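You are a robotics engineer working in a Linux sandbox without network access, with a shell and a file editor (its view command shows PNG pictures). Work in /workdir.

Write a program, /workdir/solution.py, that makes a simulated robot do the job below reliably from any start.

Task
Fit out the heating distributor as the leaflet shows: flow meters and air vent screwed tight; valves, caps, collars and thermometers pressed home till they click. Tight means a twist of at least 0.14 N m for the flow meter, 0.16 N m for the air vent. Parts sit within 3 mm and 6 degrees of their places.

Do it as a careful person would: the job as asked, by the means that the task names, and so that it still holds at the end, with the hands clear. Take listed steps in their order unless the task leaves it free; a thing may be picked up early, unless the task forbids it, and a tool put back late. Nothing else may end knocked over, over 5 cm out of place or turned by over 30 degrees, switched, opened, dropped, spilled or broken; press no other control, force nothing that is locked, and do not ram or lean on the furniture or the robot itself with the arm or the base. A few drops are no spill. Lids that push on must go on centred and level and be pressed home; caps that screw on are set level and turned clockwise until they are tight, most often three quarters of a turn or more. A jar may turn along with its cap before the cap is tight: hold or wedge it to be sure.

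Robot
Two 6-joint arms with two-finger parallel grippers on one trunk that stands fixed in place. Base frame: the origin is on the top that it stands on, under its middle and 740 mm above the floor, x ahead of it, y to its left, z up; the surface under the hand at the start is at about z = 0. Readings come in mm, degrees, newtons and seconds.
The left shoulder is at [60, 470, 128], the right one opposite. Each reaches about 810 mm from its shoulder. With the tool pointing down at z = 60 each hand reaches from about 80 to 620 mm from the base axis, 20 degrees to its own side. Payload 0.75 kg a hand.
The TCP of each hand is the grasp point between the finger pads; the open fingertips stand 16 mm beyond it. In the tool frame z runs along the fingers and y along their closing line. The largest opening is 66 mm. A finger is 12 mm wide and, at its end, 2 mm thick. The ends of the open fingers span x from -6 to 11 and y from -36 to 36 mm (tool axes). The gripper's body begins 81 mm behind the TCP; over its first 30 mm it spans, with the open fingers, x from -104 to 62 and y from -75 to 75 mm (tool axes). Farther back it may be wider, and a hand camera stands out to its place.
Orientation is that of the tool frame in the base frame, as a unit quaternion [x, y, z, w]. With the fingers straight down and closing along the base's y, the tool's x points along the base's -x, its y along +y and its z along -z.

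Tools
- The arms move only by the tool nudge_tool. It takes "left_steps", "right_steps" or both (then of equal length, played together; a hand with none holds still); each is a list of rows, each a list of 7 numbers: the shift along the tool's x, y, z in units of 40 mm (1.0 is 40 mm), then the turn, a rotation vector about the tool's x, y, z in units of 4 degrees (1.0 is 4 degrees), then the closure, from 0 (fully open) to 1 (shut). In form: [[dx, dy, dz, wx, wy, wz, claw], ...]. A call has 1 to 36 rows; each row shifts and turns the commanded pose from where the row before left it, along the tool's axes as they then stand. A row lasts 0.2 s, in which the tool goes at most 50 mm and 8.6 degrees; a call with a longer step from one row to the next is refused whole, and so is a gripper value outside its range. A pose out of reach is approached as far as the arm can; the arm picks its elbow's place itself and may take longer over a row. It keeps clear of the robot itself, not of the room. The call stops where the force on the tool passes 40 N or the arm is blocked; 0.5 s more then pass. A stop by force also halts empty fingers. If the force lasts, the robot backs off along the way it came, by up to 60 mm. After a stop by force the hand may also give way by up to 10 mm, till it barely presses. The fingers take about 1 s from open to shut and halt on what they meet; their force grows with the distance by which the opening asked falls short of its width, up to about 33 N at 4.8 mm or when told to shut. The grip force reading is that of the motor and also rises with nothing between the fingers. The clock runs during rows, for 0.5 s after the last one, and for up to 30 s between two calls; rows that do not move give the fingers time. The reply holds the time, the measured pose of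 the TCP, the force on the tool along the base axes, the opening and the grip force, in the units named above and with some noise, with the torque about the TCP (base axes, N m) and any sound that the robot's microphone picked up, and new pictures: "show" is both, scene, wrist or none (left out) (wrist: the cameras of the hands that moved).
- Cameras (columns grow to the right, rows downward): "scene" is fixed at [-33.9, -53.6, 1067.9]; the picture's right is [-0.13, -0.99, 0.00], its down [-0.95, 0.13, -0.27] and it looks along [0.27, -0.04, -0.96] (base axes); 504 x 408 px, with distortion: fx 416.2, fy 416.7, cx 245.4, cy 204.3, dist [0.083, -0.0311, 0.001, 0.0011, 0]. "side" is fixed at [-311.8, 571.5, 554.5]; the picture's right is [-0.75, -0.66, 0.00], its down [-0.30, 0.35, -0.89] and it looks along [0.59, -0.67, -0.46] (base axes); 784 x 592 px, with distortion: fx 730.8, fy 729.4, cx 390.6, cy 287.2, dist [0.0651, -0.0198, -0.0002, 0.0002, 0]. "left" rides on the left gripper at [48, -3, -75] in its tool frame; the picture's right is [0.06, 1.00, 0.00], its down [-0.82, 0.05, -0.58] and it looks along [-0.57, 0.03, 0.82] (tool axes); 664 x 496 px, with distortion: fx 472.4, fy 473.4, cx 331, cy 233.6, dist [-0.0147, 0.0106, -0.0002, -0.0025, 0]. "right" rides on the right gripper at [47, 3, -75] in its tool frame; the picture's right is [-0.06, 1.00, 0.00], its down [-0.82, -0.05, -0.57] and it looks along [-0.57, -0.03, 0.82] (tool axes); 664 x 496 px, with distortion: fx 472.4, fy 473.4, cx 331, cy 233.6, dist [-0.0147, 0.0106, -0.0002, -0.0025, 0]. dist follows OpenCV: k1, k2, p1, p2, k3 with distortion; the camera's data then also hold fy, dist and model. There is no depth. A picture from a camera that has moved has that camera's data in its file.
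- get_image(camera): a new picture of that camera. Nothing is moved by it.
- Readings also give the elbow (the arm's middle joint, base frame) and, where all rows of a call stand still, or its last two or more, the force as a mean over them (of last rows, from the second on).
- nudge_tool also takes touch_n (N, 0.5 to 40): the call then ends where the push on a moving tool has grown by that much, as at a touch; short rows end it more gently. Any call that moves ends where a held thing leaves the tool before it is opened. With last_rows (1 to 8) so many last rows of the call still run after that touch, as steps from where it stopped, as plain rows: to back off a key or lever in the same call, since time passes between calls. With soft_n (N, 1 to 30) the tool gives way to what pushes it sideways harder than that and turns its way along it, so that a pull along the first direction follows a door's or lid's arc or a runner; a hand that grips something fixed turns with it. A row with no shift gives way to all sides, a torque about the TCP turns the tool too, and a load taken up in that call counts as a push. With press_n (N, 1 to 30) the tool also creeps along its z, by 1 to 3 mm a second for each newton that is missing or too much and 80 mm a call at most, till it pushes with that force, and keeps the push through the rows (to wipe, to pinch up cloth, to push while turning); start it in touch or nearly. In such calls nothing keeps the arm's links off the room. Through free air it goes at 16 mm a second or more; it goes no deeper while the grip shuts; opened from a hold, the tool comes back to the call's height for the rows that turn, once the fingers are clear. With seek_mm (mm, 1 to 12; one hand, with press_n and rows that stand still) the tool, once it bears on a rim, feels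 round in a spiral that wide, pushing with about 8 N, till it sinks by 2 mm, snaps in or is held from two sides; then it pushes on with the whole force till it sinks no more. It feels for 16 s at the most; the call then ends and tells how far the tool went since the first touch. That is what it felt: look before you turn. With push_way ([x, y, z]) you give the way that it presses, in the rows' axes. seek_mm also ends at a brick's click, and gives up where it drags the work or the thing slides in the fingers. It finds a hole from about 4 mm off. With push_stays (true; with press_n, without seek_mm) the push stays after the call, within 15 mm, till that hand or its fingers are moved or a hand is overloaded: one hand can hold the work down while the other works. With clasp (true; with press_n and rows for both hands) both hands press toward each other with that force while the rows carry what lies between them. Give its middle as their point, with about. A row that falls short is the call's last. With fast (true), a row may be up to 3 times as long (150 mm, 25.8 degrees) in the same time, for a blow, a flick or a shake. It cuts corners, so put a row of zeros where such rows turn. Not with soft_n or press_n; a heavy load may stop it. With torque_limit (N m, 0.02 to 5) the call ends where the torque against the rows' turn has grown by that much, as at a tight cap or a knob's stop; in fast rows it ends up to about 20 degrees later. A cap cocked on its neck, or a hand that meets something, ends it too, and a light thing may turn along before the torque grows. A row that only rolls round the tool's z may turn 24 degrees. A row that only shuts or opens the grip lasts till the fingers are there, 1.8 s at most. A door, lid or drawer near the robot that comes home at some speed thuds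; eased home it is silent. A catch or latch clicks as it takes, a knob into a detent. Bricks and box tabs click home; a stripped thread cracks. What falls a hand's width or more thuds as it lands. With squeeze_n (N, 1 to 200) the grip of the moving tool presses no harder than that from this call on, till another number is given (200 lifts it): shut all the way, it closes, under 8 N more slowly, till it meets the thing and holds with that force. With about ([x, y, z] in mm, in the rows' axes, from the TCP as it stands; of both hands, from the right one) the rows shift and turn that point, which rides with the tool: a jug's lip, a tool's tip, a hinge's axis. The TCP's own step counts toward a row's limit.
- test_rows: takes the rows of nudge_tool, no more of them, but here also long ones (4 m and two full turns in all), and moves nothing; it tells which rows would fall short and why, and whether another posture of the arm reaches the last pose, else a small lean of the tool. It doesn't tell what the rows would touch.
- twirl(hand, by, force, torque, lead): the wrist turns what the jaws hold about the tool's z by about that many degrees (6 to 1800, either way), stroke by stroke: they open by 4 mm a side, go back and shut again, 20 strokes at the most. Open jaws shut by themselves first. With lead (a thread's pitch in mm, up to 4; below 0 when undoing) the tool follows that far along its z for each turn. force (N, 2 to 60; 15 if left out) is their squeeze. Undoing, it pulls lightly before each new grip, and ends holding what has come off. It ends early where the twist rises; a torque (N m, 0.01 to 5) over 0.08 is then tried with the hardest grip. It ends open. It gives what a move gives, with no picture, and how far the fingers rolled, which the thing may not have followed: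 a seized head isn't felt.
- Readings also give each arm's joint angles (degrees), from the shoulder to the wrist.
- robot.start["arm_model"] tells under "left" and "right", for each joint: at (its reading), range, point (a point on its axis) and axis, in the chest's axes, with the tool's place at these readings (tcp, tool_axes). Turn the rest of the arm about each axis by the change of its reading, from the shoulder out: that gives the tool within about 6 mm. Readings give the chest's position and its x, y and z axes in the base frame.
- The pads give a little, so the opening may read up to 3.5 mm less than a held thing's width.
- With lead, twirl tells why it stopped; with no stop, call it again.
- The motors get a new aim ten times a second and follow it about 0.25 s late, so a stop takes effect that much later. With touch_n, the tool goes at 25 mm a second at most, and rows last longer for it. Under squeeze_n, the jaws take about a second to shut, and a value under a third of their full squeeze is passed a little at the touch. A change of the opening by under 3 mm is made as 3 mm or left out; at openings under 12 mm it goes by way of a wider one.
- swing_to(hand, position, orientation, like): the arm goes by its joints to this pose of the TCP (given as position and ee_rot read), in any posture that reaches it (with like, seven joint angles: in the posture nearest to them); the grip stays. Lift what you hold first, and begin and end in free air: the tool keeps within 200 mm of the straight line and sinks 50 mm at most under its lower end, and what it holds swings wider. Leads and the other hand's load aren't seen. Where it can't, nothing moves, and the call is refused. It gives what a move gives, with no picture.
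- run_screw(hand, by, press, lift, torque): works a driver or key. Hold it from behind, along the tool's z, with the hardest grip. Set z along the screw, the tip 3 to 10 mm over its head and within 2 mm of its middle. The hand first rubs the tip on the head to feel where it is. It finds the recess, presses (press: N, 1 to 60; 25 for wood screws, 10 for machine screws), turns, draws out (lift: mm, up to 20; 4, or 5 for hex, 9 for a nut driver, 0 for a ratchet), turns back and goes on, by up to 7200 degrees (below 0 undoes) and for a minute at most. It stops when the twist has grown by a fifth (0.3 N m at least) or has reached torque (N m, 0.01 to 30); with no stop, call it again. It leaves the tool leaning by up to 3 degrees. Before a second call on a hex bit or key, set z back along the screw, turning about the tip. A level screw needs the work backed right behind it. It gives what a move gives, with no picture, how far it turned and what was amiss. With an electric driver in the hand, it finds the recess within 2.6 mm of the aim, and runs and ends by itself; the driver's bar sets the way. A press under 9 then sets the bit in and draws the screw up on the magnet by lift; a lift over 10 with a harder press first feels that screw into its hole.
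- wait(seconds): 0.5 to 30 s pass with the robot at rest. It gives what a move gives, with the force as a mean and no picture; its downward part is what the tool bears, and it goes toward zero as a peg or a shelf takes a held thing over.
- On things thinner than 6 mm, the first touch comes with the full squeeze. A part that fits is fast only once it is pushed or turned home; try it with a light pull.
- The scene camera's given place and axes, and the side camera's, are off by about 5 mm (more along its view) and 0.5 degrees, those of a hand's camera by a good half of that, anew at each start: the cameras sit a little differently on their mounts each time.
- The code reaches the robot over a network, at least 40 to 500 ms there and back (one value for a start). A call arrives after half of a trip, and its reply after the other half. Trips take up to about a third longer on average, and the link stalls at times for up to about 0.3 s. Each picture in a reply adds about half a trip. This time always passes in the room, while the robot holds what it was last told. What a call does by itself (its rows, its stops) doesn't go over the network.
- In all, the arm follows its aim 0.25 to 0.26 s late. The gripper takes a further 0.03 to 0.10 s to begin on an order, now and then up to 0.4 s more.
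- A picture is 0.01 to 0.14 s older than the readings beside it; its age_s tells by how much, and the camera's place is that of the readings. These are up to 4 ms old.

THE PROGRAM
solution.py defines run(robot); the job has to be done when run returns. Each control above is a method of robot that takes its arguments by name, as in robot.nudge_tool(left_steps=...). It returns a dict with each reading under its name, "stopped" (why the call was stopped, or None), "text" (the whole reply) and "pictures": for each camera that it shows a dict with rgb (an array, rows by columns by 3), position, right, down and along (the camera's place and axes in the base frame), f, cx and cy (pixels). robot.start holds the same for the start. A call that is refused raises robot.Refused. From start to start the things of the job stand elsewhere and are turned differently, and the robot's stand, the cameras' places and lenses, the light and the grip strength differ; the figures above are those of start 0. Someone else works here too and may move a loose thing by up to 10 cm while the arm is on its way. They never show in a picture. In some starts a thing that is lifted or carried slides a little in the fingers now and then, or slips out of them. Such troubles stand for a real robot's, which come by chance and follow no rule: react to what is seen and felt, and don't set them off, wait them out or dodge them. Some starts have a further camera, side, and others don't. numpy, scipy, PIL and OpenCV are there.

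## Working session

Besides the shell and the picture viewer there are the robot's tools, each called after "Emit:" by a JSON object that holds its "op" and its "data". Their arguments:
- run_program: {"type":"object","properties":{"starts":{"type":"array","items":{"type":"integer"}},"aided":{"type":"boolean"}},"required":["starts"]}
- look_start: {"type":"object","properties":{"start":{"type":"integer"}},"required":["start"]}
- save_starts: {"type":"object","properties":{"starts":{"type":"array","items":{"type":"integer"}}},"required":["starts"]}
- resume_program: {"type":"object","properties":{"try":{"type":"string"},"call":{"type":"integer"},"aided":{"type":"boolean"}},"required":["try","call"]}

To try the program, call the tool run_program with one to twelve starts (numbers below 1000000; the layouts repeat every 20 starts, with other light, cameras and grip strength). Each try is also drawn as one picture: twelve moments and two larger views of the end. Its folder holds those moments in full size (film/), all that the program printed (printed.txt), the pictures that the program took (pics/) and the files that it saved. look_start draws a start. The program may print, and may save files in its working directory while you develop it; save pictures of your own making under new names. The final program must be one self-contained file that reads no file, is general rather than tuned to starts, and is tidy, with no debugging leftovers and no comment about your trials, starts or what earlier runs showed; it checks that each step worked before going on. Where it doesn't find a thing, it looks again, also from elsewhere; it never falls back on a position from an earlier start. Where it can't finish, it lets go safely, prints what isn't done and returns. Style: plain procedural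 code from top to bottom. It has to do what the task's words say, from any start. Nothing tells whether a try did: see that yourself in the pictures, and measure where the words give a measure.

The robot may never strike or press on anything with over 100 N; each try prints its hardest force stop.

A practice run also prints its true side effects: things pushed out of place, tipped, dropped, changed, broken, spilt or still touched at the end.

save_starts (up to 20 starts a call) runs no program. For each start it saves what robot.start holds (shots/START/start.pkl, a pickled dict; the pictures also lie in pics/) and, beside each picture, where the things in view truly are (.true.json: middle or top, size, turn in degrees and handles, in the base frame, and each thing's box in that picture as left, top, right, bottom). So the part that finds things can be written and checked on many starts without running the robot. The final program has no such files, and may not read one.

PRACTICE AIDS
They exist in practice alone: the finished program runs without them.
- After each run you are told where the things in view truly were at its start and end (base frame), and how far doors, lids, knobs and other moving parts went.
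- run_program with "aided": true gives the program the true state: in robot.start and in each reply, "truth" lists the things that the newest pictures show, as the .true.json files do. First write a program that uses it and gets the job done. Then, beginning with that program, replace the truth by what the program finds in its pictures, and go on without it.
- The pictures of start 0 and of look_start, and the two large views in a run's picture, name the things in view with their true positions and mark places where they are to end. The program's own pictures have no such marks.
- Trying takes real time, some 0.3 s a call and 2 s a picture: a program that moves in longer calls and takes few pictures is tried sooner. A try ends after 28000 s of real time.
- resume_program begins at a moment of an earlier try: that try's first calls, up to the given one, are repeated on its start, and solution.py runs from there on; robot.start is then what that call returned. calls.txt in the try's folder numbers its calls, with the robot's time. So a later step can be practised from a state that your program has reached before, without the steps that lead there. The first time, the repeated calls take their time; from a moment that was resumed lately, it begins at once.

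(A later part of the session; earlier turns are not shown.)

```bash
cd /workdir; cat src/m_job.py; cat h2.py
```

```text
# ---------------------------------------------------------------- the job

def choose(world, places):
    """What to take for one of these empty seats. Parts that lie come first, while there is most room on the
    distributor, and those that were missed twice come last. One that cannot go there at once is turned round,
    and a thing that is in its way is moved."""
    def rank(item):
        return sum(length(hand[:3, 3] - item.pose[:3, 3]) < 40 for hand in world.failed_grips) // 2, stands(item)

    def best(plans):
        detour = 6 + 4 * world.lay_downs
        return min(filter(None, plans), key=lambda plan: plan.cost + (0 if plan.place else detour), default=None)

    items = loose(world, places[0].shape)
    for turn in sorted(set(map(rank, items))):
        group = [item for item in items if rank(item) == turn]
        plan = best(plan_move(world, item, places) for item in group)
        if plan is None or (plan.cost > 6 and not stands(plan.item)):
            plan = best([plan] + [plan_pickup(world, item) for item in group])
        if plan:
            return plan
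    return best(plan_pickup(world, other) for item in items for other in neighbours(world, item)
                if not is_fixed(other) and thing_distance(other, rim_points(item)).min() < 20)


def make_plan(world, places):
    """A choice with room to spare if there is one, else a tight one, else a way to drag a part into the open."""
    for leeway in (0, 2, 4):
        world.leeway = leeway
        plan = choose(world, places)
        if plan:
            return plan
    world.leeway = 0
    return next(filter(None, (plan_dragging(world, item) for item in loose(world, places[0].shape))), None)


def find_plan(robot, world, places):
    """Choose what to take, look at it and at what is round it, and choose again with that in mind."""
    looked = []
    for _ in range(5):
        plan = make_plan(world, places)
        if plan is None:
            search_for(robot, world, places[0].shape)
            plan = make_plan(world, places)
        if plan is None:
            break
        point = plan.item.pose[:3, 3]
        if any(length(point - spot) < 40 for spot in looked):
            return plan
        looked.append(point)
        survey_spot(robot, world, plan.arm, point, 200)
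    raise Setback(f"no way to take the {places[0].shape.name}")


def advance(robot, world, step):
    """Do the next thing that a step of the leaflet needs."""
    unfastened = [place for place in step if place.foot is not None and not place.done]
    empty = [place for place in step if place.foot is None]
    holding = [arm for arm in world.arms if arm.held]
    if holding:
        arm = holding[0]
        settings = [(plan_setting(world, arm, place, arm.held.pose), place) for place in empty
                    if place.shape is arm.held.shape and arm.held.by_grip]
        settings = [(*setting, place) for setting, place in settings if setting]
        if settings:
            _, spin, place = min(settings, key=lambda setting: setting[0])
            set_in(robot, world, arm, place, spin)
        else:
            lay_down(robot, world, arm)
    elif unfastened:
        (screw if unfastened[0].twist else press)(robot, world, unfastened[0])
    else:
        plan = find_plan(robot, world, empty)
        if plan.place:
            take(robot, world, plan)
            set_in(robot, world, plan.arm, plan.place, plan.spin)
        elif plan.grip:
            take(robot, world, plan)
            lay_down(robot, world, plan.arm)
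        else:
            drag(robot, world, plan)


def back_off(robot, world):
    """Bring a hand that is down among the things straight up, empty unless it has a proper hold."""
    for arm in world.arms:
        if not arm.parked:
            relax(robot, arm)
            if not holds(arm):
                arm.held = None
                set_gap(robot, arm, min(arm.gap + 9, WIDEST) if arm.claw == 1 else arm.gap)
            rise = min(70, 190 - tool(arm)[2, 3])
            if rise > 0:
                follow(robot, arm, straight_line(arm, tool(arm), raised(tool(arm), rise), 6))


def take_stock(robot, world, kind):
    """After a setback, see where the distributor and the loose parts now are."""
    back_off(robot, world)
    arm = min(world.arms, key=lambda arm: (arm.held is not None, arm.side != kind.tray))
    open_to(arm, WIDEST)
    view, found = find_distributor(robot, world, arm)
    world.distributor.pose = pose((*found.pose[:2, 3], MIDDLE), (0, 0, bearing(found.pose[:3, 0])))
    survey(world, view)
    if arm.side == kind.tray:
        survey_tray(robot, world, arm)


def get_ready(robot, world):
    for attempt in range(3):
        try:
            for arm in world.arms:
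                park(robot, world, arm)
            calibrate_arms(robot, world)
            world.middle = world.distributor.pose[1, 3]
            for arm in world.arms:
                world.trays[arm.side] = pose((TRAY_AHEAD, world.middle + TRAY_ASIDE * np.sign(arm.shoulder[1]), 0))
            for arm in world.arms[::-1]:
                survey_tray(robot, world, arm)
            return
        except Setback as trouble:
            print("Setback:", trouble)
            back_off(robot, world)
    raise Failure("the arms could not be calibrated")


def fit_part(robot, world, step):
    """Work at a step of the leaflet till one more of its parts is home."""
    home = sum(place.done for place in step)
    in_doubt, setbacks = False, 0
    for _ in range(30):
        try:
            if in_doubt:
                take_stock(robot, world, step[0].shape)
                in_doubt = False
            advance(robot, world, step)
        except Setback as trouble:
            print("Setback:", trouble)
            in_doubt, setbacks = True, setbacks + 1
        if sum(place.done for place in step) > home:
            return
        if setbacks > 9:
            break
    raise Failure(f"the {step[0].shape.name} could not be fitted")


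def withdraw(robot, world):
    """Put down what is still held and take the hands away."""
    back_off(robot, world)
    for arm in world.arms:
        try:
            if arm.held:
                lay_down(robot, world, arm)
            park(robot, world, arm)
        except Setback as trouble:
            print("Setback:", trouble)


def make_world(robot):
    return Record(arms=[make_arm(robot, side) for side in ("left", "right")], steps=leaflet(),
                  distributor=thing(DISTRIBUTOR, pose((305, 0, MIDDLE))),       # where to look for it first
                  sightings=[], things=[], trays={}, middle=0, failed_grips=[], leeway=0, lay_downs=0)


def run(robot):
    world = make_world(robot)
    try:
        get_ready(robot, world)
        for step in world.steps:
            for _ in step:
                fit_part(robot, world, step)
    except Failure as failure:
        print("Stopped:", failure)
    withdraw(robot, world)
    left = [place.shape.name for place in sum(world.steps, []) if not place.done]
    print("Not done: " + ", ".join(left) if left else "The distributor is fitted out.")


# ---- dev harness
import pickle, time, os, traceback, copy
np.set_printoptions(suppress=True, linewidth=220, precision=1, formatter={'float': lambda x: f'{x:.1f}'})
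SHOTS, CALLS, MARKS, STATE = [], [], {}, Record(tag='', world=None, truth=[], base=0, log=[], now=0, arms=[])
_print = print


def note(*words):
    STATE.log.append(f'[{STATE.base + len(CALLS)} {STATE.now:.0f}s] ' + ' '.join(map(str, words)))


def print(*words):
    note('!!', *words)
    _print(f'[{STATE.base + len(CALLS)}]', *[str(w)[:150] for w in words])


class Logged:
    def __init__(self, robot):
        self.robot, self.start, self.Refused = robot, robot.start, robot.Refused

    def __getattr__(self, name):
        method = getattr(self.robot, name)

        def call(**args):
            t = time.time()
            reply = method(**args)
            CALLS.append(dict(name=name, args=args, wall=time.time() - t, tag=STATE.tag, at=t, aims=[a.aim.copy() for a in STATE.world.arms],
                              reply={k: v for k, v in reply.items() if k not in ('pictures', 'text')}))
            STATE.now = reply.get('time_s', STATE.now)
            if reply.get('truth'):
                STATE.truth = reply['truth']
            if reply.get('stopped') or reply.get('heard'):
                note('   *', reply.get('heard'), (reply.get('stopped') or '')[:130])
            return reply
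        return call


_make_view = make_view


def make_view(arm, pic):
    SHOTS.append(dict(side=arm.side, q=arm.q, gap=arm.gap, pic={**pic, 'rgb': None}, tag=STATE.tag, call=STATE.base + len(CALLS),
                      world=pickle.dumps(Record(**{**vars(STATE.world), 'sightings': []})), truth=STATE.truth))
    return _make_view(arm, pic)


def relink(world):
    kinds = [r[0] for r in RESTS] + [r[0].bare for r in RESTS] + [METER_NEST, VENT_NEST, VALVE_NEST, STEM_NEST]
    def same(s):
        return min((k for k in kinds if k.name == s.name and (k.nest is None) == (s.nest is None)), key=lambda k: abs(k.half - s.half) + abs(k.solids[0, 4] - s.solids[0, 4]))
    for t in world.things + [a.held for a in world.arms if a.held]:
        t.shape = same(t.shape)
    fresh = leaflet()
    for new, old in zip(sum(fresh, []), sum(world.steps, [])):
        vars(new).update({k: v for k, v in vars(old).items() if k in ('foot', 'done', 'turned', 'clicks', 'presses')})
    world.steps = fresh
    vars(world).setdefault('failed_grips', []); vars(world).setdefault('leeway', 0); vars(world).setdefault('lay_downs', 0)
    world.distributor.shape = assembly(world)
    return world


def ax(T):
    return np.r_[T[:3, 3], bearing(T[:3, 2]), angle_between(T[:3, 2], UP)]


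def true_near(T):
    near = [t for t in STATE.truth if 'centre' in t and t['name'] != 'heating distributor']
    t = min(near, key=lambda t: length(np.array(t['centre']) - T[:3, 3])) if near else None
    return t and f"true {t['name'][:7]} {t['centre']} {t['tilt']}" or ''


def traced(name, report, before=None):
    plain = globals()[name]
    def call(*args, **kw):
        if before:
            before(*args, **kw)
        try:
            out = plain(*args, **kw)
        except Exception as e:
            note(' ', name, 'raised', repr(e)[:100])
            raise
        text = report(out, *args, **kw)
        if text is not None:
            note(' ', name, text)
        return out
    globals()[name] = call


def mark(robot, world, step):
    STATE.tag = f'{step[0].shape.name}'
    MARKS[STATE.base + len(CALLS)] = pickle.dumps(world)
    note('## mark', STATE.base + len(CALLS), STATE.tag)


def listing(world):
    return '\n      '.join(f'{t.shape.name:17s}{"n" if t.shape.nest else " "} {ax(t.pose)} q{getattr(t, "quality", 0):.2f} c{getattr(t, "colour", 0):.2f}' for t in sorted(world.things, key=lambda t: (t.pose[1, 3] > 0, t.shape.name)))


traced('advance', lambda *a: None, mark)
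traced('sight_fingers', lambda f, v: f'{v.arm.side} q {f.quality:.2f}')
traced('sight_distributor', lambda f, w, v, g, s: f'{difference(w.distributor.pose, f.pose)} q {f.quality:.2f}')
traced('calibrate', lambda m, w: f'misfit {m:.2f}')
traced('calibrate_arms', lambda m, r, w: f'{difference(pose(), w.distributor.pose)}\n   {w.arms[0].errors}\n   {w.arms[1].errors}')
traced('survey_tray', lambda m, r, w, arm, *a: f'{arm.side} {difference(pose(), w.trays[arm.side])[[0, 1, 5]]}' + '\n      ' + listing(Record(things=[t for t in w.things if (t.pose[1, 3] > w.middle) == (arm.side == 'left')])))
traced('refit', lambda ok, v, it, o, sp, tries=6: None if tries == 3 and it.shape.name != 'distributor' else f'{it.shape.name} {ax(it.pose) if it.shape.name != "distributor" else difference(pose(), it.pose)[[0, 1, 5]]} q {it.quality:.2f} c {it.colour:.2f} {true_near(it.pose) if it.shape.name != "distributor" else ""}')
traced('sight_held', lambda ok, v, *a: f'{ok} {ax(v.arm.held.pose)}')
traced('choose', lambda p, w, places: p and f'{p.item.shape.name} {ax(p.item.pose)} cost {p.cost:.1f} {p.arm.side} {vars(p.grip)} -> {p.place and (p.place.y, p.spin)}' or 'None')
traced('take', lambda f, r, w, plan: f'gap {plan.arm.gap} held {ax(plan.arm.held.pose)}')
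traced('plan_laying', lambda at, *a: 'None' if at is None else ax(at))
traced('is_down', lambda ok, r, w, arm, place: f'{place.shape.name} {ok} foot {foot_of(w, arm, place)} rest {place.rest} q {np.degrees(arm.q).round()} {true_near(tool(arm) @ arm.held.pose)}')
traced('foot_of', lambda f, w, arm, place, q=None: None if q is not None else f'{f} F {CALLS[-1]["reply"][arm.side + "_contact_force"]}')
traced('sight_seated', lambda o, w, v, place: f'{o[0]} foot {place.foot:.1f}')
traced('track_distributor', lambda ok, w, v, o: None if ok else 'False')
traced('swaying', lambda p, arm, path, r: f'{r}')
traced('free_rolls', lambda s, w, arm, *a: f'{arm.side} {s}')
traced('roll_by', lambda r, rb, arm, angle, *a, **k: None if angle < 0 else f'{angle:.0f} -> q {np.degrees(arm.q).round()} at {tool(arm)[:3, 3]} twist {arm.twist:.2f} gap {arm.gap}')
traced('relax', lambda r, rb, arm: None, lambda rb, arm: note('  relax from', along(tool(arm), 17)[:3, 3], 'F', CALLS and CALLS[-1]['reply'][arm.side + '_contact_force']))

_make_world, _get_ready, _run = make_world, get_ready, run


def make_world(robot):
    if robot.start['time_s'] == 0:
        STATE.world = _make_world(robot)
    else:
        folder, STATE.base = open('/workdir/resume.txt').read().split()
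        STATE.base = int(STATE.base)
        STATE.world = relink(pickle.loads(pickle.load(open(f'/workdir/runs/{folder}/marks.pkl', 'rb'))[STATE.base]))
    return STATE.world


def get_ready(robot, world):
    if not STATE.base:
        _get_ready(robot, world)


def run(robot):
    robot, began = Logged(robot), time.time()
    try:
        globals().get('experiment', _run)(robot)
    except Exception:
        note(traceback.format_exc())
        traceback.print_exc()
    _print(f'calls {len(CALLS)} sim {STATE.now:.0f} wall {time.time() - began:.0f} cpu {time.process_time():.0f}')
    open('trace.txt', 'w').write('\n'.join(STATE.log) + '\n')
    pickle.dump((robot.start, SHOTS), open('log.pkl', 'wb'))
    pickle.dump(CALLS, open('calls.pkl', 'wb'))
    pickle.dump(MARKS, open('marks.pkl', 'wb'))


traced('push', lambda r, rb, arm, q, tip, force, *a: f'{force} -> tip {apply(tool(arm), tip)} tilt {angle_between(-tool(arm)[:3, 2], UP):.1f} F {r[arm.side + "_contact_force"]}')
traced('come_down', lambda q, rb, w, arm, place, *a: f'{arm.side} q {np.degrees(arm.q).round()}')
```

```bash
cd /workdir; cat src/i_plan.py src/j_hands.py
```

```text
# ---------------------------------------------------------------- seats and grasps

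PAD = np.array([4.0, 0, 9.0])        # the middle of the finger pads, in the tool frame
TIP = np.array([4.5, 0, 17])         # the middle between the fingertips
TIPS = FINGER_POINTS[FINGER_POINTS[:, 2] > -10]
PADS = TIPS[TIPS[:, 1] < 2]          # their inner faces
DRAG_WAY = 42
STATIONS = {"flow meter": (37, 46, 55), "valve insert": (7,)}       # other heights at which a lying part can be lifted

# The ways in which each part can be put down: its tilt, and the height of its middle.
LAYINGS = {"flow meter": [(99, 12)], "air vent": [(90, 15)], "collar": [(0, 6), (90, 17)],
           "valve insert": [(0, 17), (81, 12)], "cap": [(0, 13.5), (90, 16)],
           "red thermometer": [(56, 12), (90, 18)], "blue thermometer": [(56, 12), (90, 18)]}


def seat(kind, x, y, mouth, rest, home, twist=None, shoulder=None, straddle=3):
    """A part's place on the distributor. Its foot enters at the height mouth, is let go at rest and ends at home.
    It is screwed tight with a twist, or else pressed on its shoulder with the fingertips straddle apart."""
    return Record(shape=kind, x=x, y=y, mouth=mouth, rest=rest, home=home, twist=twist, shoulder=shoulder,
                  straddle=straddle, foot=None, done=False, turned=0, presses=0, clicks=0)


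def leaflet():
    """The seats, step by step as the leaflet numbers them."""
    return [[seat(FLOW_METER, FLOW_BAR, y, 84, 79.5, 74, twist=0.14) for y in CIRCUITS],
            [seat(AIR_VENT, FLOW_BAR, VENT_END, 84, 78.5, 74.5, twist=0.16)],
            [seat(COLLAR, FLOW_BAR, y, 136, 92, 90, shoulder=12, straddle=22) for y in CIRCUITS],
            [seat(VALVE, RETURN_BAR, y, 90, 74, 72, shoulder=28, straddle=10) for y in CIRCUITS],
            [seat(CAP, RETURN_BAR, y, 106, 87, 85.5, shoulder=27) for y in CIRCUITS],
            [seat(RED_THERMOMETER, FLOW_BAR, WELL_END, 94, 79, 74.5, shoulder=33)],
            [seat(BLUE_THERMOMETER, RETURN_BAR, WELL_END, 94, 79, 74.5, shoulder=33)]]


def over(world, place, height):
    return apply(world.distributor.pose, (place.x, place.y, height - MIDDLE))


def seated(world, place, foot, spin=0):
    """The pose of a part over its seat, with its foot at that height."""
    return world.distributor.pose @ pose((place.x, place.y, foot + place.shape.half - MIDDLE), (0, 0, spin))


def assembly(world, without=None):
    """The distributor's shape with the parts that are in their seats."""
    body = DISTRIBUTOR
    for place in sum(world.steps, []):
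        if place.foot is not None and place is not without:
            body = joined(body, place.shape, (place.x, place.y, place.foot + place.shape.half - MIDDLE))
    return body


def note_foot(world, place, foot):
    place.foot = foot
    world.distributor.shape = assembly(world)


def grasp(kind, lean, station=None):
    """The hand in a part's frame, leaning by that much from the part's axis; on its grip, or at a station along it."""
    hand = hand_pose((0, 0, 0), 0, lean) @ pose(-PAD)
    if abs(lean) > 70:
        return raised(hand, kind.grip.mean() if station is None else station - kind.half)
    return raised(hand, kind.grip[0] + 1 - apply(hand, TIPS)[:, 2].min())


def width_at(kind, station, reach=0):
    """The width of a part at its grip, or its greatest width within reach of a station along it."""
    if station is None:
        return kind.width
    low, high = (kind.solids[:, 2:4] + kind.half).T
    return 2 * kind.solids[(low < station + reach) & (high > station - reach), 4].max()


def stands(item):
    return abs(item.pose[2, 2]) > 0.97


def gripping(world, item, grip):
    """The hand that takes a resting thing with a grip, and the thing's pose in that hand."""
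    middle, axis = item.pose[:3, 3], item.pose[:3, 2]
    yaw, tilt = (0, 180 * (axis[2] < 0)) if stands(item) else (bearing(axis), angle_between(axis, UP))
    frame = leaning(middle, yaw, tilt) @ pose(turn=(0, 0, grip.spin))
    hand = frame @ grasp(item.shape.bare, grip.lean, grip.station)
    lowest = apply(hand, both_sides(TIPS, grip.gap))[:, 2].min()
    hand = raised(hand, max(grip.lift, floor_at(world, middle) + 1.3 - lowest))
    return hand, inverse(hand) @ frame


def cheapest(offers, room, enough=4.0):
    """Of offers (cost first), the one that is cheapest once a lack of room is counted in; or None."""
    best = None
    for offer in sorted((offer for offer in offers if np.isfinite(offer[0])), key=lambda offer: offer[0]):
        if best and offer[0] >= best[0]:
            break
        spare = room(*offer[1:])
        cost = offer[0] + 4 * (1 - min(spare, enough) / enough) ** 2
        if spare > 0 and (best is None or cost < best[0]):
            best = (cost, *offer[1:])
    return best


def room_to_grip(world, hand, width, gap, item=None):
    """The room to spare beside the fingers as they come in and as they close; they may come close to the floor."""
    closing = np.vstack([both_sides(PADS, opening) for opening in np.arange(width, gap, 2.5)])
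    room = distance_to_room(world, apply(hand, closing), [item], -4).min() + world.leeway / 4
    for back in (0, 12, 30):
        if room > 0:
            coming = clearance(world, along(hand, -back), gap, spared=[item], floor=-4)
            room = min(room, coming + back / 10 + world.leeway)
    return room


def plan_taking(world, arm, item, lean, spins=None, station=None, lift=0):
    """How best to take a thing with this lean: (cost, grip) or None."""
    kind, offers = item.shape.bare, []
    width = width_at(kind, station)
    from_above = [half + roll for half in (0, 180) for roll in range(-24, 25, 12)]
    for spin in spins or (range(0, 360, 15) if stands(item) else from_above):
        grip = Record(lean=lean, spin=spin, station=station, lift=lift, width=width, gap=width + 14)
        hand, in_hand = gripping(world, item, grip)
        shallow = length((inverse(in_hand) - grasp(kind, lean, station))[:3, 3])
        if hand[2, 2] < -0.55 and shallow < 5:
            cost = strain(arm, hand) + (shallow / 3) ** 2 + (0 if stands(item) else abs((spin + 90) % 180 - 90) / 8)
            cost += sum(5 * np.exp(-(length(difference(hand, failed)) / 30) ** 2) for failed in world.failed_grips)
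            offers += [(cost + tight, Record(**{**vars(grip), "gap": width + spare}))
                       for spare, tight in ((14, 0), (7, 1), (4, 3))]
    return cheapest(offers, lambda grip: room_to_grip(world, gripping(world, item, grip)[0], width, grip.gap, item))


def plan_setting(world, arm, place, in_hand, wanted=None):
    """The turn at which a part, held as in_hand, is best set into its seat: (cost, spin) or None."""
    held = thing(place.shape, in_hand)

    def hand(foot, spin):
        return seated(world, place, foot, spin) @ inverse(in_hand)

    def room(spin):
        spare = clearance(world, hand(place.rest, spin), place.shape.width + 9)
        if spare < 0:
            return spare
        return min(spare, clearance(world, hand(place.mouth + 12, spin), place.shape.width, held) - 2)

    return cheapest([(strain(arm, hand(place.mouth + 12, spin)) + 0.1 * strain(arm, hand(place.rest, spin))
                      + (0 if wanted in (None, spin) else 2), spin) for spin in range(0, 360, 10)], room)


def plan_move(world, item, places):
    """How best to bring a loose part to one of some seats in one go, or None."""
    best = None
    for lean, arm in product(sorted(range(-65, 66, 5), key=abs), world.arms):
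        slant = (lean / 35) ** 2
        taking = (best is None or slant < best.cost) and plan_taking(world, arm, item, lean)
        for place in places if taking and (best is None or slant + taking[0] < best.cost) else ():
            setting = plan_setting(world, arm, place, inverse(grasp(place.shape, lean)))
            if setting and item.shape.nest is STEM_NEST:        # a dial keeps facing the robot
                skew = bearing(world.trays[place.shape.tray][:3, 0])
                taking = plan_taking(world, arm, item, lean, [setting[1] + skew]) or taking
            if setting and (best is None or slant + taking[0] + setting[0] < best.cost):
                best = Record(cost=slant + taking[0] + setting[0], item=item, arm=arm, grip=taking[1], place=place,
                              spin=setting[1])
    return best


def plan_pickup(world, item):
    """How best to take a thing only to put it down elsewhere or another way round, or None."""
    ways = [(((abs(lean) - 90) / 35) ** 2, lean, None, 0) for lean in range(-135, 136, 15)]
    ways += [(cost + 2 * (lift > 0), lean, station, lift)
             for lean, lift in product((90, -90, 105, -105, 75, -75), (0, 4.5))
             for cost, station in [(0, None)] + [(2, station) for station in STATIONS.get(item.shape.name, ())]]
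    best = None
    for (cost, lean, station, lift), arm in product(sorted(ways, key=lambda way: way[0]), world.arms):
        taking = (best is None or cost < best.cost) and plan_taking(world, arm, item, lean, None, station, lift)
        if taking and (best is None or cost + taking[0] < best.cost):
            best = Record(cost=cost + taking[0], item=item, arm=arm, grip=taking[1], place=None)
    return best


def plan_dragging(world, item):
    """How best to draw a thing that cannot be gripped into the open with the shut fingertips, or None."""
    middle, offers = item.pose[:3, 3], []
    for heading, turn, tilt, height in product(range(0, 360, 20), range(0, 360, 45), (0, 20, -20), (3, 12)):
        way = pose(turn=(0, 0, heading))[:3, 0]
        behind = middle + way * (((rim_points(item) - middle) @ way).min() - 12)
        start = hand_pose((*behind[:2], floor_at(world, middle) + height), heading + turn, tilt) @ pose(-TIP)
        outward = min(length(middle + DRAG_WAY * way - tray[:3, 3]) for tray in world.trays.values()) / 10
        cost = outward + height / 12 + RANDOM.random()
        offers += [(cost + strain(arm, start), arm, start, way) for arm in world.arms]

    def room(arm, start, way):
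        spare = clearance(world, start, 0, floor=-4)
        for shift in np.linspace(12, DRAG_WAY, 4) if spare > 0 else ():
            points = rim_points(item, 3) + (shift - 6) * way
            spare = min(spare, clearance(world, pose(shift * way) @ start, 0, spared=[item], floor=-4),
                        distance_to_room(world, points, [item], -20).min() + 2)
        return spare

    best = cheapest(offers, room)
    return best and Record(cost=best[0], item=item, arm=best[1], grip=None, place=None, start=best[2], way=best[3])


def plan_laying(world, arm):
    """Where on or before a tray the held part is best put down, so that it is easy to take again; or None."""
    kind, offers = arm.held.shape, []
    for (tilt, height), turn, spin in product(LAYINGS[kind.name], range(-150, 181, 30), (0, 180)):
        at = leaning((0, 0, 0), turn, tilt) @ pose(turn=(0, 0, spin))
        if (at @ inverse(arm.held.pose))[2, 2] > -0.55:
            continue
        for x, y in product([-170, *range(-90, 91, 15)], range(-105, 106, 15)):
            middle = apply(world.trays[arm.side], (x, y, height))
            middle[2] += floor_at(world, middle)
            at = leaning(middle, bearing(arm.shoulder - middle) + turn, tilt)
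            again = at @ pose(turn=(0, 0, 180)) @ grasp(kind, 0 if tilt == 0 else -45 if abs(turn) < 70 else -90)
            at = at @ pose(turn=(0, 0, spin))
            hand = at @ inverse(arm.held.pose)
            askew = (tilt > 0) * (1 + min((turn / 60) ** 2, 3) + 6 * (abs(turn) > 70))
            cost = strain(arm, hand) + min(strain(arm, again), 5) + askew + 2 * (x < -90)
            offers.append((cost + 0.3 * RANDOM.random(), at, hand, again))

    def room(at, *hands):
        spare = distance_to_room(world, rim_points(thing(kind, at), 5), floor=-20).min() - 4
        for hand in hands:
            spare = spare if spare < 0 else min(spare, room_to_grip(world, hand, kind.width, kind.width + 14))
        return spare

    best = cheapest(offers, room, 8)


# ---------------------------------------------------------------- taking and setting

HOVER = 25          # how far over its seat's mouth a part is held for the last look


def carried(arm):
    """The held part as it stands in the room."""
    return thing(arm.held.shape, tool(arm) @ arm.held.pose)


def sight_held(view):
    """Measure how the part lies in the fingers: square to the pads, or else askew. False if it does not show."""
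    arm = view.arm
    square, askew = carried(arm), carried(arm)
    part = square if refit(view, square, [], spread_of((4, 0.4, 4), (1, 8, 1), tool(arm)), 14) else None
    if square.quality < 0.45 and refit(view, askew, [], spread_of((5, 1, 5), (9, 12, 9), tool(arm)), 24):
        part = askew if askew.quality > square.quality + 0.1 else part
    if part:
        arm.held.pose = inverse(tool(arm)) @ part.pose
    return bool(part)


def track_distributor(world, view, others):
    """Follow the distributor, which may have slid on the bench. False if too little of it shows."""
    if len(visible_edges(view, camera(view), world.distributor, others)[0]) < 70:
        return False
    for slack in (1, 3):
        model = thing(world.distributor.shape, world.distributor.pose)
        refit(view, model, others, spread_of((2.5 * slack, 2.5 * slack, 0.2), (0.03, 0.03, 0.8 * slack)), 3)
        if model.quality > 0.35:
            world.distributor.pose = pose((*model.pose[:2, 3], MIDDLE), (0, 0, bearing(model.pose[:3, 0])))
            return True
    return False


def view_seat(robot, world, arm, place, turn):
    """A clear picture of a seat and of the distributor round it."""
    view = view_from(robot, world, arm, over(world, place, MIDDLE), 190, turn)
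    if not track_distributor(world, view, [carried(arm)] if arm.held else []):
        raise Setback("the distributor is not where it was")
    return view


def holds(arm):
    """Whether the fingers are shut on the part, and on nothing besides it."""
    return arm.held is not None and arm.claw == 1 and arm.held.least_gap < arm.gap < arm.held.widest_gap


def take(robot, world, plan):
    """Look at a loose part from close by, close the fingers on it and lift it."""
    arm, item, grip, kind = plan.arm, plan.item, plan.grip, plan.item.shape.bare
    open_to(arm, WIDEST)
    planned = gripping(world, item, grip)[0]
    world.failed_grips.append(planned)
    view = arrive(robot, world, arm, along(planned, -55), planned)
    there = refit(view, item, neighbours(world, item), resting_spread(item), 10)
    hand, in_hand = gripping(world, item, grip)
    if not there or length(difference(planned, hand)[3:]) > 25:
        raise Setback(f"the {kind.name} is not where it was")
    if len(world.failed_grips) == 1 and stranger_near(world, view, item.pose[:3, 3]):
        raise Setback(f"something has come to lie beside the {kind.name}")
    if room_to_grip(world, hand, grip.width, grip.gap, item) < -1.5:
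        raise Setback(f"no room for the fingers beside the {kind.name}")
    open_to(arm, grip.gap)
    glide(robot, arm, along(hand, -20))
    glide(robot, arm, hand, 5)
    arm.held = thing(kind, inverse(tool(arm)) @ hand @ in_hand)
    arm.held.pose[1, 3], arm.held.by_grip = 0, grip.station is None
    arm.held.least_gap, arm.held.widest_gap = grip.width - 5, width_at(kind, grip.station, 12) + 0.3
    forget(world, item)
    set_gap(robot, arm, 0, squeeze_n=200 if arm.held.by_grip else 12)
    if holds(arm):
        arm.held.widest_gap = kind.width + 3       # once lifted, it may shift in the fingers
        glide(robot, arm, raised(tool(arm), 32))
    if not holds(arm):
        raise Setback(f"the fingers did not get the {kind.name}")
    world.failed_grips, world.leeway = [], 0


def let_go(robot, world, arm):
    """Open the fingers a little, without strain in the arm, and draw them back."""
    relax(robot, arm)
    set_gap(robot, arm, arm.held.shape.width + 9, squeeze_n=200)
    arm.held = None
    hand = tool(arm)
    glide(robot, arm, raised(along(hand, -15), 20), 6)


def lay_down(robot, world, arm):
    """Put the held part on a free spot of the tray."""
    at = plan_laying(world, arm)
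    if at is None:
        raise Setback("no room to put the part down")
    hand = at @ inverse(arm.held.pose)
    spare = 0.5 if sight_held(arrive(robot, world, arm, raised(hand, 40), hand)) else 4
    hand = at @ inverse(arm.held.pose)
    fingertips = apply(hand, both_sides(TIPS, arm.gap))[:, 2].min()
    glide(robot, arm, raised(hand, max(spare, floor_at(world, at[:3, 3]) + 1 - fingertips)), 5, free=False)
    world.things.append(thing(arm.held.shape, at))
    world.lay_downs += 1
    let_go(robot, world, arm)


def drag(robot, world, plan):
    """Draw a thing aside with the shut fingertips, and see where it has got to."""
    arm, start = plan.arm, plan.start
    open_to(arm, 0)
    arrive(robot, world, arm, raised(start, 45), start)
    glide(robot, arm, start, 5)
    glide(robot, arm, pose(DRAG_WAY * plan.way) @ start, 4)
    glide(robot, arm, raised(pose(-5 * plan.way) @ tool(arm), 50))
    plan.item.pose = pose((DRAG_WAY - 6) * plan.way) @ plan.item.pose
    survey_spot(robot, world, arm, plan.item.pose[:3, 3], 240)


def foot_of(world, arm, place):
    """Where the held part's foot is: sideways from its seat's axis, and its height."""
    part = inverse(world.distributor.pose) @ carried(arm).pose
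    return apply(part, (0, 0, -place.shape.half)) - (place.x, place.y, -MIDDLE)


def line_up(robot, world, arm, place, spin):
    """Hold the part over its seat and measure both, till they agree with the plan. The answer is the spin,
    or None if the part cannot be set as it is held."""
    tracked = False
    for _ in range(5):
        setting = plan_setting(world, arm, place, arm.held.pose, spin)
        if setting is None:
            break
        spin = setting[1]
        planned = seated(world, place, place.mouth + HOVER, spin) @ inverse(arm.held.pose)
        view = arrive(robot, world, arm, planned, raised(planned, -HOVER))
        if not sight_held(view):
            break
        tracked = track_distributor(world, view, [carried(arm)]) or tracked
        change = difference(planned, seated(world, place, place.mouth + HOVER, spin) @ inverse(arm.held.pose))
        if not tracked:
            tracked = bool(view_seat(robot, world, arm, place, 0))
        elif length(change[:3]) < 5 and length(change[3:]) < 4:
            return spin
    return None


def swaying(arm, path, radius):
    """A path with a widening spiral laid over it. The shoulder is left out, so that it keeps its push."""
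    links = np.array(frames(arm, path[0]))
    rates = np.cross(links[np.arange(6), :3, AXES.argmax(1)], links[-1, :3, 3] - links[:, :3, 3])
    rates[1] = 0
    turns = rates @ np.linalg.inv(rates.T @ rates + 900 * np.eye(3))
    radii = np.r_[np.linspace(0.3, 1, len(path) - 2), 0, 0] * radius
    return [q + r * turns @ (np.cos(row), np.sin(row), 0) for row, (q, r) in enumerate(zip(path, radii))]


def lower(robot, world, arm, place, spin):
    """Lower the part into its seat by stages, so that it bears only lightly on what stops it.
    At the mouth, and wherever it sticks, the hand works it in with small circles."""
    def line(start, end, pace):
        start, end = (seated(world, place, foot, spin) @ inverse(arm.held.pose) for foot in (start, end))
        return straight_line(arm, start, end, pace)

    unhindered(follow(robot, arm, line(place.mouth + HOVER - 4, place.mouth + 4, 4)))
    foot, radius = foot_of(world, arm, place)[2], 2
    while foot > place.rest + 1.5 and radius < 5.5:
        goal = max(min(foot, place.mouth + 2) - 7, place.rest - 3)
        path = swaying(arm, line(foot, goal, (foot - goal) / 22), radius) if radius else line(foot, goal, 1.5)
        unhindered(follow(robot, arm, path, free=False))
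        before, foot = foot, foot_of(world, arm, place)[2]
        radius = 0 if foot < min(goal + 2.5, before - 2) else max(radius + 1, 2)


def is_down(robot, world, arm, place):
    """Whether the held part stands well inside its seat. A picture tells if it has slid or turned in the fingers."""
    view = look(robot, arm)
    part = carried(arm)
    shows = refit(view, part, [world.distributor], spread_of((2.5, 0.4, 2.5), (1, 4, 1), tool(arm)), 8)
    if shows and part.quality > 0.4:
        arm.held.pose = inverse(tool(arm)) @ part.pose
    tilt = angle_between(carried(arm).pose[:3, 2], UP)
    return tilt < 5 and foot_of(world, arm, place)[2] < place.rest + max(2.5, 0.4 * (place.mouth - place.rest))


def clicks(world):
    return sum(arm.clicks for arm in world.arms)


def set_in(robot, world, arm, place, spin):
    """Put the held part into its seat and let it go."""
    place.turned, place.clicks = 0, clicks(world)
    for _ in range(4):
        spin = line_up(robot, world, arm, place, spin)
        if spin is None:
            break
        lower(robot, world, arm, place, spin)
        if is_down(robot, world, arm, place) or clicks(world) > place.clicks:
            note_foot(world, place, place.rest)
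            world.lay_downs = 0
            let_go(robot, world, arm)
            return
        relax(robot, arm)
        glide(robot, arm, raised(tool(arm), place.mouth + 12 - foot_of(world, arm, place)[2]), 5)
    lay_down(robot, world, arm)
    raise Setback(f"the {place.shape.name} did not go into its seat")
```

```bash
cd /workdir; cat src/a_head.py src/c_shapes.py src/d_arm.py; cat x8.py
```

```text
"""Fits out the heating distributor in the order of its leaflet.

The hand cameras find the distributor and calibrate both arms against it. Each part is then found,
picked, measured in the fingers, set into its seat, screwed or pressed home, and checked.
Lengths are in mm, forces in N, joint angles in radians and other angles in degrees.
"""
from itertools import product
from types import SimpleNamespace as Record

import cv2
import numpy as np
from scipy.optimize import least_squares
from scipy.spatial import ConvexHull
from scipy.spatial.transform import Rotation

UP = np.array([0.0, 0.0, 1.0])
RANDOM = np.random.default_rng(0)


class Setback(Exception):
    """A step did not go as planned, and is worth another try."""


class Failure(Exception):
    """The job cannot be finished."""


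# ---------------------------------------------------------------- shapes

PLAIN, BRASS, RED, BLUE, BLACK, WHITE = range(6)


def shape(name, solids, rings, lines=(), marks=()):
    """Solids are upright cylinders (x, y, bottom, top, radius, colour) and marks are flat ones that only
    give a colour. Rings (x, y, z, radius) and lines (two points each) are the edges seen in pictures."""
    solids = np.array(solids, float).reshape(-1, 6)
    return Record(name=name, solids=solids, rings=np.array(rings, float).reshape(-1, 4),
                  lines=np.array(lines, float).reshape(-1, 2, 3),
                  painted=np.vstack([solids, np.reshape(marks, (-1, 6))]))


def turned(name, solids, rings, marks=(), grip=(0, 0)):
    """A shape that is round about its z. It is given from its foot up, and its origin is its middle.
    The fingers take it between the two heights of grip."""
    half = solids[-1][1] / 2
    solids, marks = ([(0, 0, low - half, high - half, *rest) for low, high, *rest in rows] for rows in (solids, marks))
    made = shape(name, solids, [(0, 0, z - half, radius) for z, radius in rings], marks=marks)
    made.half, made.width, made.grip = half, 2 * made.solids[:, 4].max(), np.subtract(grip, half)
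    made.bare, made.nest = made, None
    return made


def thermometer(name, colour):
    return turned(name, [(0, 21.6, 3.7, PLAIN), (21.6, 31.6, 17.9, colour), (31.6, 33, 14, WHITE)],
                  [(0, 3.7), (21.6, 17.9), (31.6, 17.9), (33, 14)], grip=(21.6, 31.6))


def nest(height, radius, bore):
    return turned("nest", [(0, height, radius, BLACK)], [(0, radius), (height, radius), (height, bore)],
                  [(height, height + 0.1, bore, PLAIN)])


def joined(body, part, offset):
    """A shape with a part added to it."""
    shift = np.array([*offset, offset[2], 0, 0])
    marks = np.vstack([body.painted[len(body.solids):], part.painted[len(part.solids):] + shift])
    return shape(body.name, np.vstack([body.solids, part.solids + shift]),
                 np.vstack([body.rings, part.rings + (*offset, 0)]), body.lines, marks)


def nested(part, ring, lift):
    """A part as it stands in its nest, with its foot that far over the tray."""
    down = ring.half - part.half - lift
    made = shape(part.name, np.vstack([ring.solids + (0, 0, down, down, 0, 0), part.solids]),
                 np.vstack([ring.rings[:2] + (0, 0, down, 0), part.rings]), marks=part.painted[len(part.solids):])
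    made.half, made.bare, made.nest = part.half + lift, part, ring
    return made


FLOW_METER = turned("flow meter", [(0, 10, 7.85, BRASS), (10, 22, 13.4, BLACK), (22, 62, 7.5, PLAIN)],
                    [(0, 6.85), (1, 7.85), (10, 7.85), (10, 13.4), (22, 13.4), (22, 7.5), (33, 7.5), (39, 7.5),
                     (45, 7.5), (51, 7.5), (57, 7.5), (62, 7.2)], [(22, 22.1, 13.4, PLAIN)], grip=(10, 22))
AIR_VENT = turned("air vent", [(0, 10, 5.7, BRASS), (10, 20, 9.5, BRASS), (20, 50, 14.9, BRASS), (50, 53, 13, BRASS),
                               (53, 61, 4.45, BLACK)],
                  [(0, 5.7), (20, 14.9), (50, 14.9), (53, 13), (53, 4.45), (61, 4.45)], grip=(27, 50))
COLLAR = turned("collar", [(0, 12, 16.9, RED)], [(0, 16.75), (0, 14), (12, 16.9), (12, 8.1)],
                [(12, 12.1, 8.1, PLAIN), (-0.1, 0, 8.1, PLAIN)], grip=(0.5, 12))
VALVE = turned("valve insert", [(0, 18, 8.85, BRASS), (18, 28, 11.45, BRASS), (28, 34, 1.95, PLAIN)],
               [(0, 7.7), (5.2, 8.85), (6.7, 8.85), (11.2, 8.85), (12.7, 8.85), (18, 11.45), (28, 11.45), (34, 1.95)],
               grip=(18, 28))
CAP = turned("cap", [(0, 24.7, 16.2, BLUE), (24.7, 27, 14, BLUE)], [(0, 16.2), (0, 13.4), (24.7, 16), (27, 14)],
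             grip=(10, 24.7))
RED_THERMOMETER = thermometer("red thermometer", RED)
BLUE_THERMOMETER = thermometer("blue thermometer", BLUE)
for part in (FLOW_METER, AIR_VENT, COLLAR, VALVE, CAP, RED_THERMOMETER, BLUE_THERMOMETER):
    part.tray = "left" if part.name in ("valve insert", "cap", "blue thermometer") else "right"
METER_NEST, VENT_NEST = nest(12, 12.7, 9.2), nest(12, 11, 7.5)
VALVE_NEST, STEM_NEST = nest(8, 13.7, 10.3), nest(22, 8.3, 5)

# The ways in which things rest on a tray: shape, tilt, height of the middle, the colours that give them away,
# and how far the match has to exceed that of a more usual way.
RESTS = [(nested(FLOW_METER, METER_NEST, 2), 0, 33, [BLACK], 0),
         (FLOW_METER, 99, 12, [BRASS, BLACK], 0), (FLOW_METER, 87, 15, [BRASS], 0),
         (FLOW_METER, 74, 19, [BRASS], 0.05), (FLOW_METER, 110, 17, [BRASS], 0.05),
         (nested(AIR_VENT, VENT_NEST, 2), 0, 33, [BRASS], 0), (AIR_VENT, 90, 15, [BRASS], 0.05),
         (nested(VALVE, VALVE_NEST, 0), 0, 17.5, [BRASS, BLACK], 0), (VALVE, 81, 12, [BRASS], 0),
         (VALVE, 0, 17, [BRASS], 0.05), (VALVE, 150, 16, [BRASS], 0.1),
         (METER_NEST, 0, 6, [BLACK], 0.1), (VALVE_NEST, 0, 4, [BLACK], 0.1),
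         (COLLAR, 0, 6, [RED], 0), (COLLAR, 18, 11, [RED], 0.18), (COLLAR, 90, 17, [RED], 0.1),
         (COLLAR, 162, 11, [RED], 0.2), (COLLAR, 180, 6, [RED], 0.08),
         (CAP, 0, 13.5, [BLUE], 0), (CAP, 24, 18, [BLUE], 0.1), (CAP, 90, 16, [BLUE], 0.05),
         (CAP, 156, 18, [BLUE], 0.1), (CAP, 180, 13.5, [BLUE], 0.05)]
for dial, tint in ((RED_THERMOMETER, RED), (BLUE_THERMOMETER, BLUE)):
    RESTS += [(nested(dial, STEM_NEST, 2), 0, 19, [tint], 0), (dial, 56, 12, [tint], 0.05),
              (dial, 90, 18, [tint], 0.05), (dial, 180, 16.5, [tint], 0.2)]

TRAY_FLOOR = 4
TRAY_AHEAD, TRAY_ASIDE = 332, 315     # where to look for a tray first: ahead of the robot, aside of the distributor
TRAY_SIZE = np.array([120, 131])      # from its middle
TRAY_RIMS = np.array([[(-120, -131, 0), (-116.5, 131, 12)], [(116.5, -131, 0), (120, 131, 12)],
                      [(-120, -131, 0), (120, -127.5, 12)], [(-120, 127.5, 0), (120, 131, 12)]])
TRAY_NESTS = {"left": [(0, 0), (0, 78), (0, -78), (70, 0)], "right": [(0, 0), (0, 78), (0, -78), (70, 78), (70, -78)]}

BAR_TOP = 73
MIDDLE = 85                 # height of the distributor's origin, which lies between its middle sockets
FLOW_BAR, RETURN_BAR = 40, -40
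CIRCUITS, WELL_END, VENT_END = (56, 0, -56), 112, -112


def distributor():
    solids, rings, lines, marks = [], [], [], []
    sockets = [(FLOW_BAR, y, 8.5, [(84, 13.45)]) for y in CIRCUITS]
    sockets += [(RETURN_BAR, y, 9.35, [(85.2, 15.9), (90, 13)]) for y in CIRCUITS]
    sockets += [(x, WELL_END, 4.25, [(94, 8.95)]) for x in (FLOW_BAR, RETURN_BAR)]
    sockets += [(FLOW_BAR, VENT_END, 6.4, [(84, 10.9)])]
    for x, y, bore, steps in sockets:
        low = BAR_TOP - MIDDLE
        rings.append((x, y, low, steps[0][1]))
        for top, radius in steps:
            solids.append((x, y, low, top - MIDDLE, radius, BRASS))
            low = top - MIDDLE
            rings.append((x, y, low, radius))
        rings.append((x, y, low, bore))
        marks.append((x, y, low, low + 0.1, bore, PLAIN))
    for x, colour in ((FLOW_BAR, RED), (RETURN_BAR, BLUE)):
        z = BAR_TOP - MIDDLE
        corners = [(x - 8.95, 73.5, z), (x + 8.95, 73.5, z), (x + 8.95, 99.5, z), (x - 8.95, 99.5, z)]
        lines += list(zip(corners, corners[1:] + corners[:1]))
        marks += [(x, y, z, z + 0.1, 8.7, colour) for y in (82.4, 90.6)]
    return shape("distributor", solids, rings, lines, marks)


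DISTRIBUTOR = distributor()

# The hand in the tool frame. A finger is given by sections: z, x from and to, y from and to beyond half the gap.
FINGER = np.array([(17, -1.3, 10.2, 0, 2.2), (0, -8, 13, 1, 9.5), (-31, -20.5, 22, 4, 24.5),
                   (-48, -27, 32, 5, 29), (-72, -20, 23, 7, 28)])
FINGER_EDGES = np.array([[(10.2, 0, 17), (-1.3, 0, 17)], [(-1.3, 0, 17), (-18.4, 4.6, -30)],
                         [(9.9, 5.8, 9), (15.9, 17.9, -20)]])
PALM = np.array([[(-34, -76, -105), (32, 76, -72)], [(32, -14, -112), (62, 14, -67)],
                 [(-115, -24, -145), (-30, 24, -94)], [(-38, -38, -235), (38, 38, -105)]])
WIDEST = 66


def both_sides(points, gap):
    """Points on one finger, placed on both fingers at that opening."""
    points = points + (0, gap / 2, 0)
    return np.concatenate([points, points * (1, -1, 1)])


def thing(kind, at):
    return Record(shape=kind, pose=at)


# ---------------------------------------------------------------- arms

AXES = np.degrees([(0, 0, 1), (0, 1, 0), (0, 1, 0), (0, 0, 1), (0, 1, 0), (0, 0, 1)])
FRICTION = np.radians([0.14, 0.35, 0.2, 0.12, 0.14, 0.18])   # lag of each joint behind its command
DRAG = np.radians([0, 0.075, 0.055, 0.1, 0.25, 0])           # further lag for each N m of gravity
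SAG = np.radians([0, 0.15, 0.045, 0.3, 0.3, 0])              # how far each N m of gravity pulls a joint along
COMPLIANCE = np.radians([0, 0.216, 0.252, 0, 1.54, 0])       # how far a command lies ahead for each N m that it pushes
LOWEST = np.radians([-150, -80, 16, -140, 14, -165])
HIGHEST = np.radians([150, 75, 158, 140, 120, 165])


def make_arm(robot, side):
    model = robot.start["arm_model"][side]
    shoulder, elbow, wrist = np.array(model["point"])[[1, 3, 5]]
    links = [0, length(elbow - shoulder), length(wrist - elbow), 0, length(model["tcp"] - wrist), 0]
    arm = Record(side=side, shoulder=shoulder + robot.start["chest position"], links=links,
                 errors=np.zeros(19), sense=np.zeros(6), claw=0.0, held=None, parked=False, clicks=0)
    read(arm, robot.start)
    arm.aim = arm.q + lead(arm, arm.q)
    picture = robot.start["pictures"][side]
    lens = pose(picture["position"])
    lens[:3, :3] = Rotation.from_matrix(np.transpose([picture[k] for k in ("right", "down", "along")])).as_matrix()
    arm.drawn_mount = inverse(frames(arm, arm.q)[-1]) @ lens
    return arm


def frames(arm, q):
    """The pose at each joint, from the waist out; the last one is the tool's."""
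    T, out = pose(arm.shoulder), []
    for angle, axis, link in zip(q, AXES, arm.links):
        T = T @ pose(turn=axis * angle)
        out.append(T)
        T = T.copy()
        T[:3, 3] += link * T[:3, 2]
    return out


def joints(arm, T):
    """The joint angles that give the tool this pose; a pose out of reach gives a straight elbow."""
    _, upper, fore, _, hand, _ = arm.links
    wrist = T[:3, 3] - hand * T[:3, 2] - arm.shoulder
    span = length(wrist)
    waist = np.arctan2(wrist[1], wrist[0])
    bend = np.arccos(np.clip((span ** 2 - upper ** 2 - fore ** 2) / (2 * upper * fore), -1, 1))
    lean = np.arccos(wrist[2] / span) - np.arctan2(fore * np.sin(bend), upper + fore * np.cos(bend))
    R = leaning((0, 0, 0), np.degrees(waist), np.degrees(lean + bend))[:3, :3].T @ T[:3, :3]
    return np.array([waist, lean, bend, np.arctan2(R[1, 2], R[0, 2]), np.arccos(np.clip(R[2, 2], -1, 1)),
                     np.arctan2(R[2, 1], -R[2, 0])])


def within_limits(q):
    return bool(np.all((q > LOWEST) & (q < HIGHEST)))


def leverage(links, point):
    """The torque on each joint (N m) of one newton that pulls a point down."""
    return -1e-3 * np.cross(links[np.arange(6), :3, AXES.argmax(1)], point - links[:, :3, 3])[:, 2]


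def gravity(arm, q):
    """The torque of the arm's weight on each joint."""
    links = np.array(frames(arm, q))
    return 9.81 * (leverage(links, links[4, :3, 3]) + 0.9 * leverage(links, along(links[5], -90)[:3, 3]))


def lead(arm, q):
    """How far the command has to lie ahead of joints that last moved in the sense arm.sense."""
    load = gravity(arm, q)
    return arm.sense * (FRICTION + DRAG * np.abs(load)) - SAG * load


def misreading(arm, q):
    """True joint angles less those that are read: a fixed part, and a part that grows with the load."""
    return np.radians(arm.errors[:6] + np.r_[0, arm.errors[6:10], 0] * gravity(arm, q))


def tool(arm, q=None):
    """Where the tool truly is at these joint readings."""
    q = arm.q if q is None else q
    return pose(arm.errors[10:13]) @ frames(arm, q + misreading(arm, q))[-1]


def mount(arm):
    """The hand camera's pose in the tool frame."""
    return moved(arm.drawn_mount, arm.errors[13:19])


def readings_for(arm, T):
    """The joint readings at which the tool truly has this pose."""
    q = joints(arm, pose(-arm.errors[10:13]) @ T)
    return q - misreading(arm, q - misreading(arm, q))


def read(arm, reply):
    T = pose(reply[arm.side + "_position"])
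    T[:3, :3] = Rotation.from_quat(reply[arm.side + "_ee_rot"]).as_matrix()
    arm.q, arm.gap = joints(arm, T), reply[arm.side + "_finger_gap"]
    arm.twist = -T[:3, 2] @ reply[arm.side + "_moment"]


def send(robot, arm, steps, **options):
    """Play steps (shift and turn along the tool's axes) with the present closure."""
    rows = [[*map(float, np.divide(step, (40, 40, 40, 4, 4, 4))), arm.claw] for step in steps]
    try:
        reply = robot.nudge_tool(**{arm.side + "_steps": rows}, **options)
    except robot.Refused as refusal:
        arm.aim = arm.q + lead(arm, arm.q)
        raise Setback(f"a move was refused: {refusal}") from None
    read(arm, reply)
    arm.parked = False
    arm.clicks += "snap" in reply.get("heard", "")
    if reply["stopped"]:
        arm.sense = np.zeros(6)
        arm.aim = arm.q + lead(arm, arm.q)
    return reply


def steer(robot, arm, aims, show="none", **options):
    """Command these joint angles one after the other, each in as few rows as it takes."""
    poses = [frames(arm, arm.aim)[-1]]
    for before, aim in zip([arm.aim, *aims], aims):
        step = difference(poses[-1], frames(arm, aim)[-1])
        rows = int(max(length(step[:3]) / 46, length(step[3:]) / 8)) + 1
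        poses += [frames(arm, q)[-1] for q in np.linspace(before, aim, rows + 1)[1:]]
    steps = [difference(np.eye(4), inverse(A) @ B) for A, B in zip(poses, poses[1:])]
    arm.aim = aims[-1]
    for first in range(0, len(steps), 36):
        reply = send(robot, arm, steps[first:first + 36], show=show if first + 36 >= len(steps) else "none", **options)
        if reply["stopped"]:
            break
    return reply


def follow(robot, arm, path, free=True, **options):
    """Lead the joints through these readings. After a move in free air the lag is known anew."""
    aims, before = [], arm.q
    for q in path:
        moving = np.abs(q - before) > np.radians(0.06)
        arm.sense, before = np.where(moving, np.sign(q - before), arm.sense), np.where(moving, q, before)
        aims.append(q + lead(arm, q))
    reply = steer(robot, arm, aims, **options)
    if free and not reply["stopped"]:
        arm.aim = arm.q + lead(arm, arm.q)
    return reply


def relax(robot, arm):
    """Take the strain out of the joints where they stand."""
    arm.sense = np.zeros(6)
    steer(robot, arm, list(np.linspace(arm.aim, arm.q + lead(arm, arm.q), 3)[1:]))


def joint_line(arm, start, end, pace=26):
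    """Evenly turning joints, eased at both ends, with the tool going at most pace mm a row."""
    poses = [frames(arm, q)[-1] for q in np.linspace(start, end, 7)]
    steps = np.array([difference(A, B) for A, B in zip(poses, poses[1:])])
    rows = 6 * max(length(steps[:, :3]).max() / pace, length(steps[:, 3:]).max() / 6.5)
    count = int(np.ceil(rows)) + 2
    speeds = np.minimum(1, (np.minimum(np.arange(count), np.arange(count)[::-1]) + 1) / 3)
    return list(start + (np.cumsum(speeds) / speeds.sum())[:, None] * (end - start))


def straight_line(arm, start, end, pace):
    """The joint readings that take the tool straight from one pose to another."""
    step = difference(start, end)
    count = max(1, int(np.ceil(max(length(step[:3]) / pace, length(step[3:]) / 4))))
    return [readings_for(arm, moved(start, step * (k + 1) / count)) for k in range(count)]


def unhindered(reply):
    if reply["stopped"]:
        raise Setback("the arm was stopped: " + reply["stopped"])
    return reply


def glide(robot, arm, goal, pace=8, **options):
    return unhindered(follow(robot, arm, straight_line(arm, tool(arm), goal, pace), **options))


def run_up(arm, goal, onward):
    """Readings that end just short of a pose, with each joint's friction taken up for the move that follows."""
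    q = readings_for(arm, goal)
    sense = np.where(readings_for(arm, onward) > q - 1e-3, 1, -1)
    return [q - sense * share * np.radians([0.5, 0.4, 0.5, 0.8, 0.8, 0.8]) for share in (1, 0.7, 0.4, 0.4, 0.4)]


def dipped(arm, q, depth):
    """Joint readings with the tool that much lower, by a turn of the shoulder alone."""
    return q + np.eye(6)[1] * depth / length((tool(arm, q)[:3, 3] - arm.shoulder)[:2])


def dip(robot, arm, depth, pace=6):
    arm.aim = arm.q + lead(arm, arm.q)
    path = np.linspace(arm.q, dipped(arm, arm.q, depth), int(abs(depth) / pace) + 3)[1:]
    return unhindered(follow(robot, arm, list(path)))


def open_to(arm, gap):
    """Set the opening that the fingers take in the next move."""
    arm.claw = float(np.clip(1 - gap / WIDEST, 0, 1))


def set_gap(robot, arm, gap, **options):
    open_to(arm, gap)
    return send(robot, arm, np.zeros((1, 6)), **options)


def experiment(robot):
    world = make_world(robot)
    step = world.steps[3]
    fit_part(robot, world, step)
```

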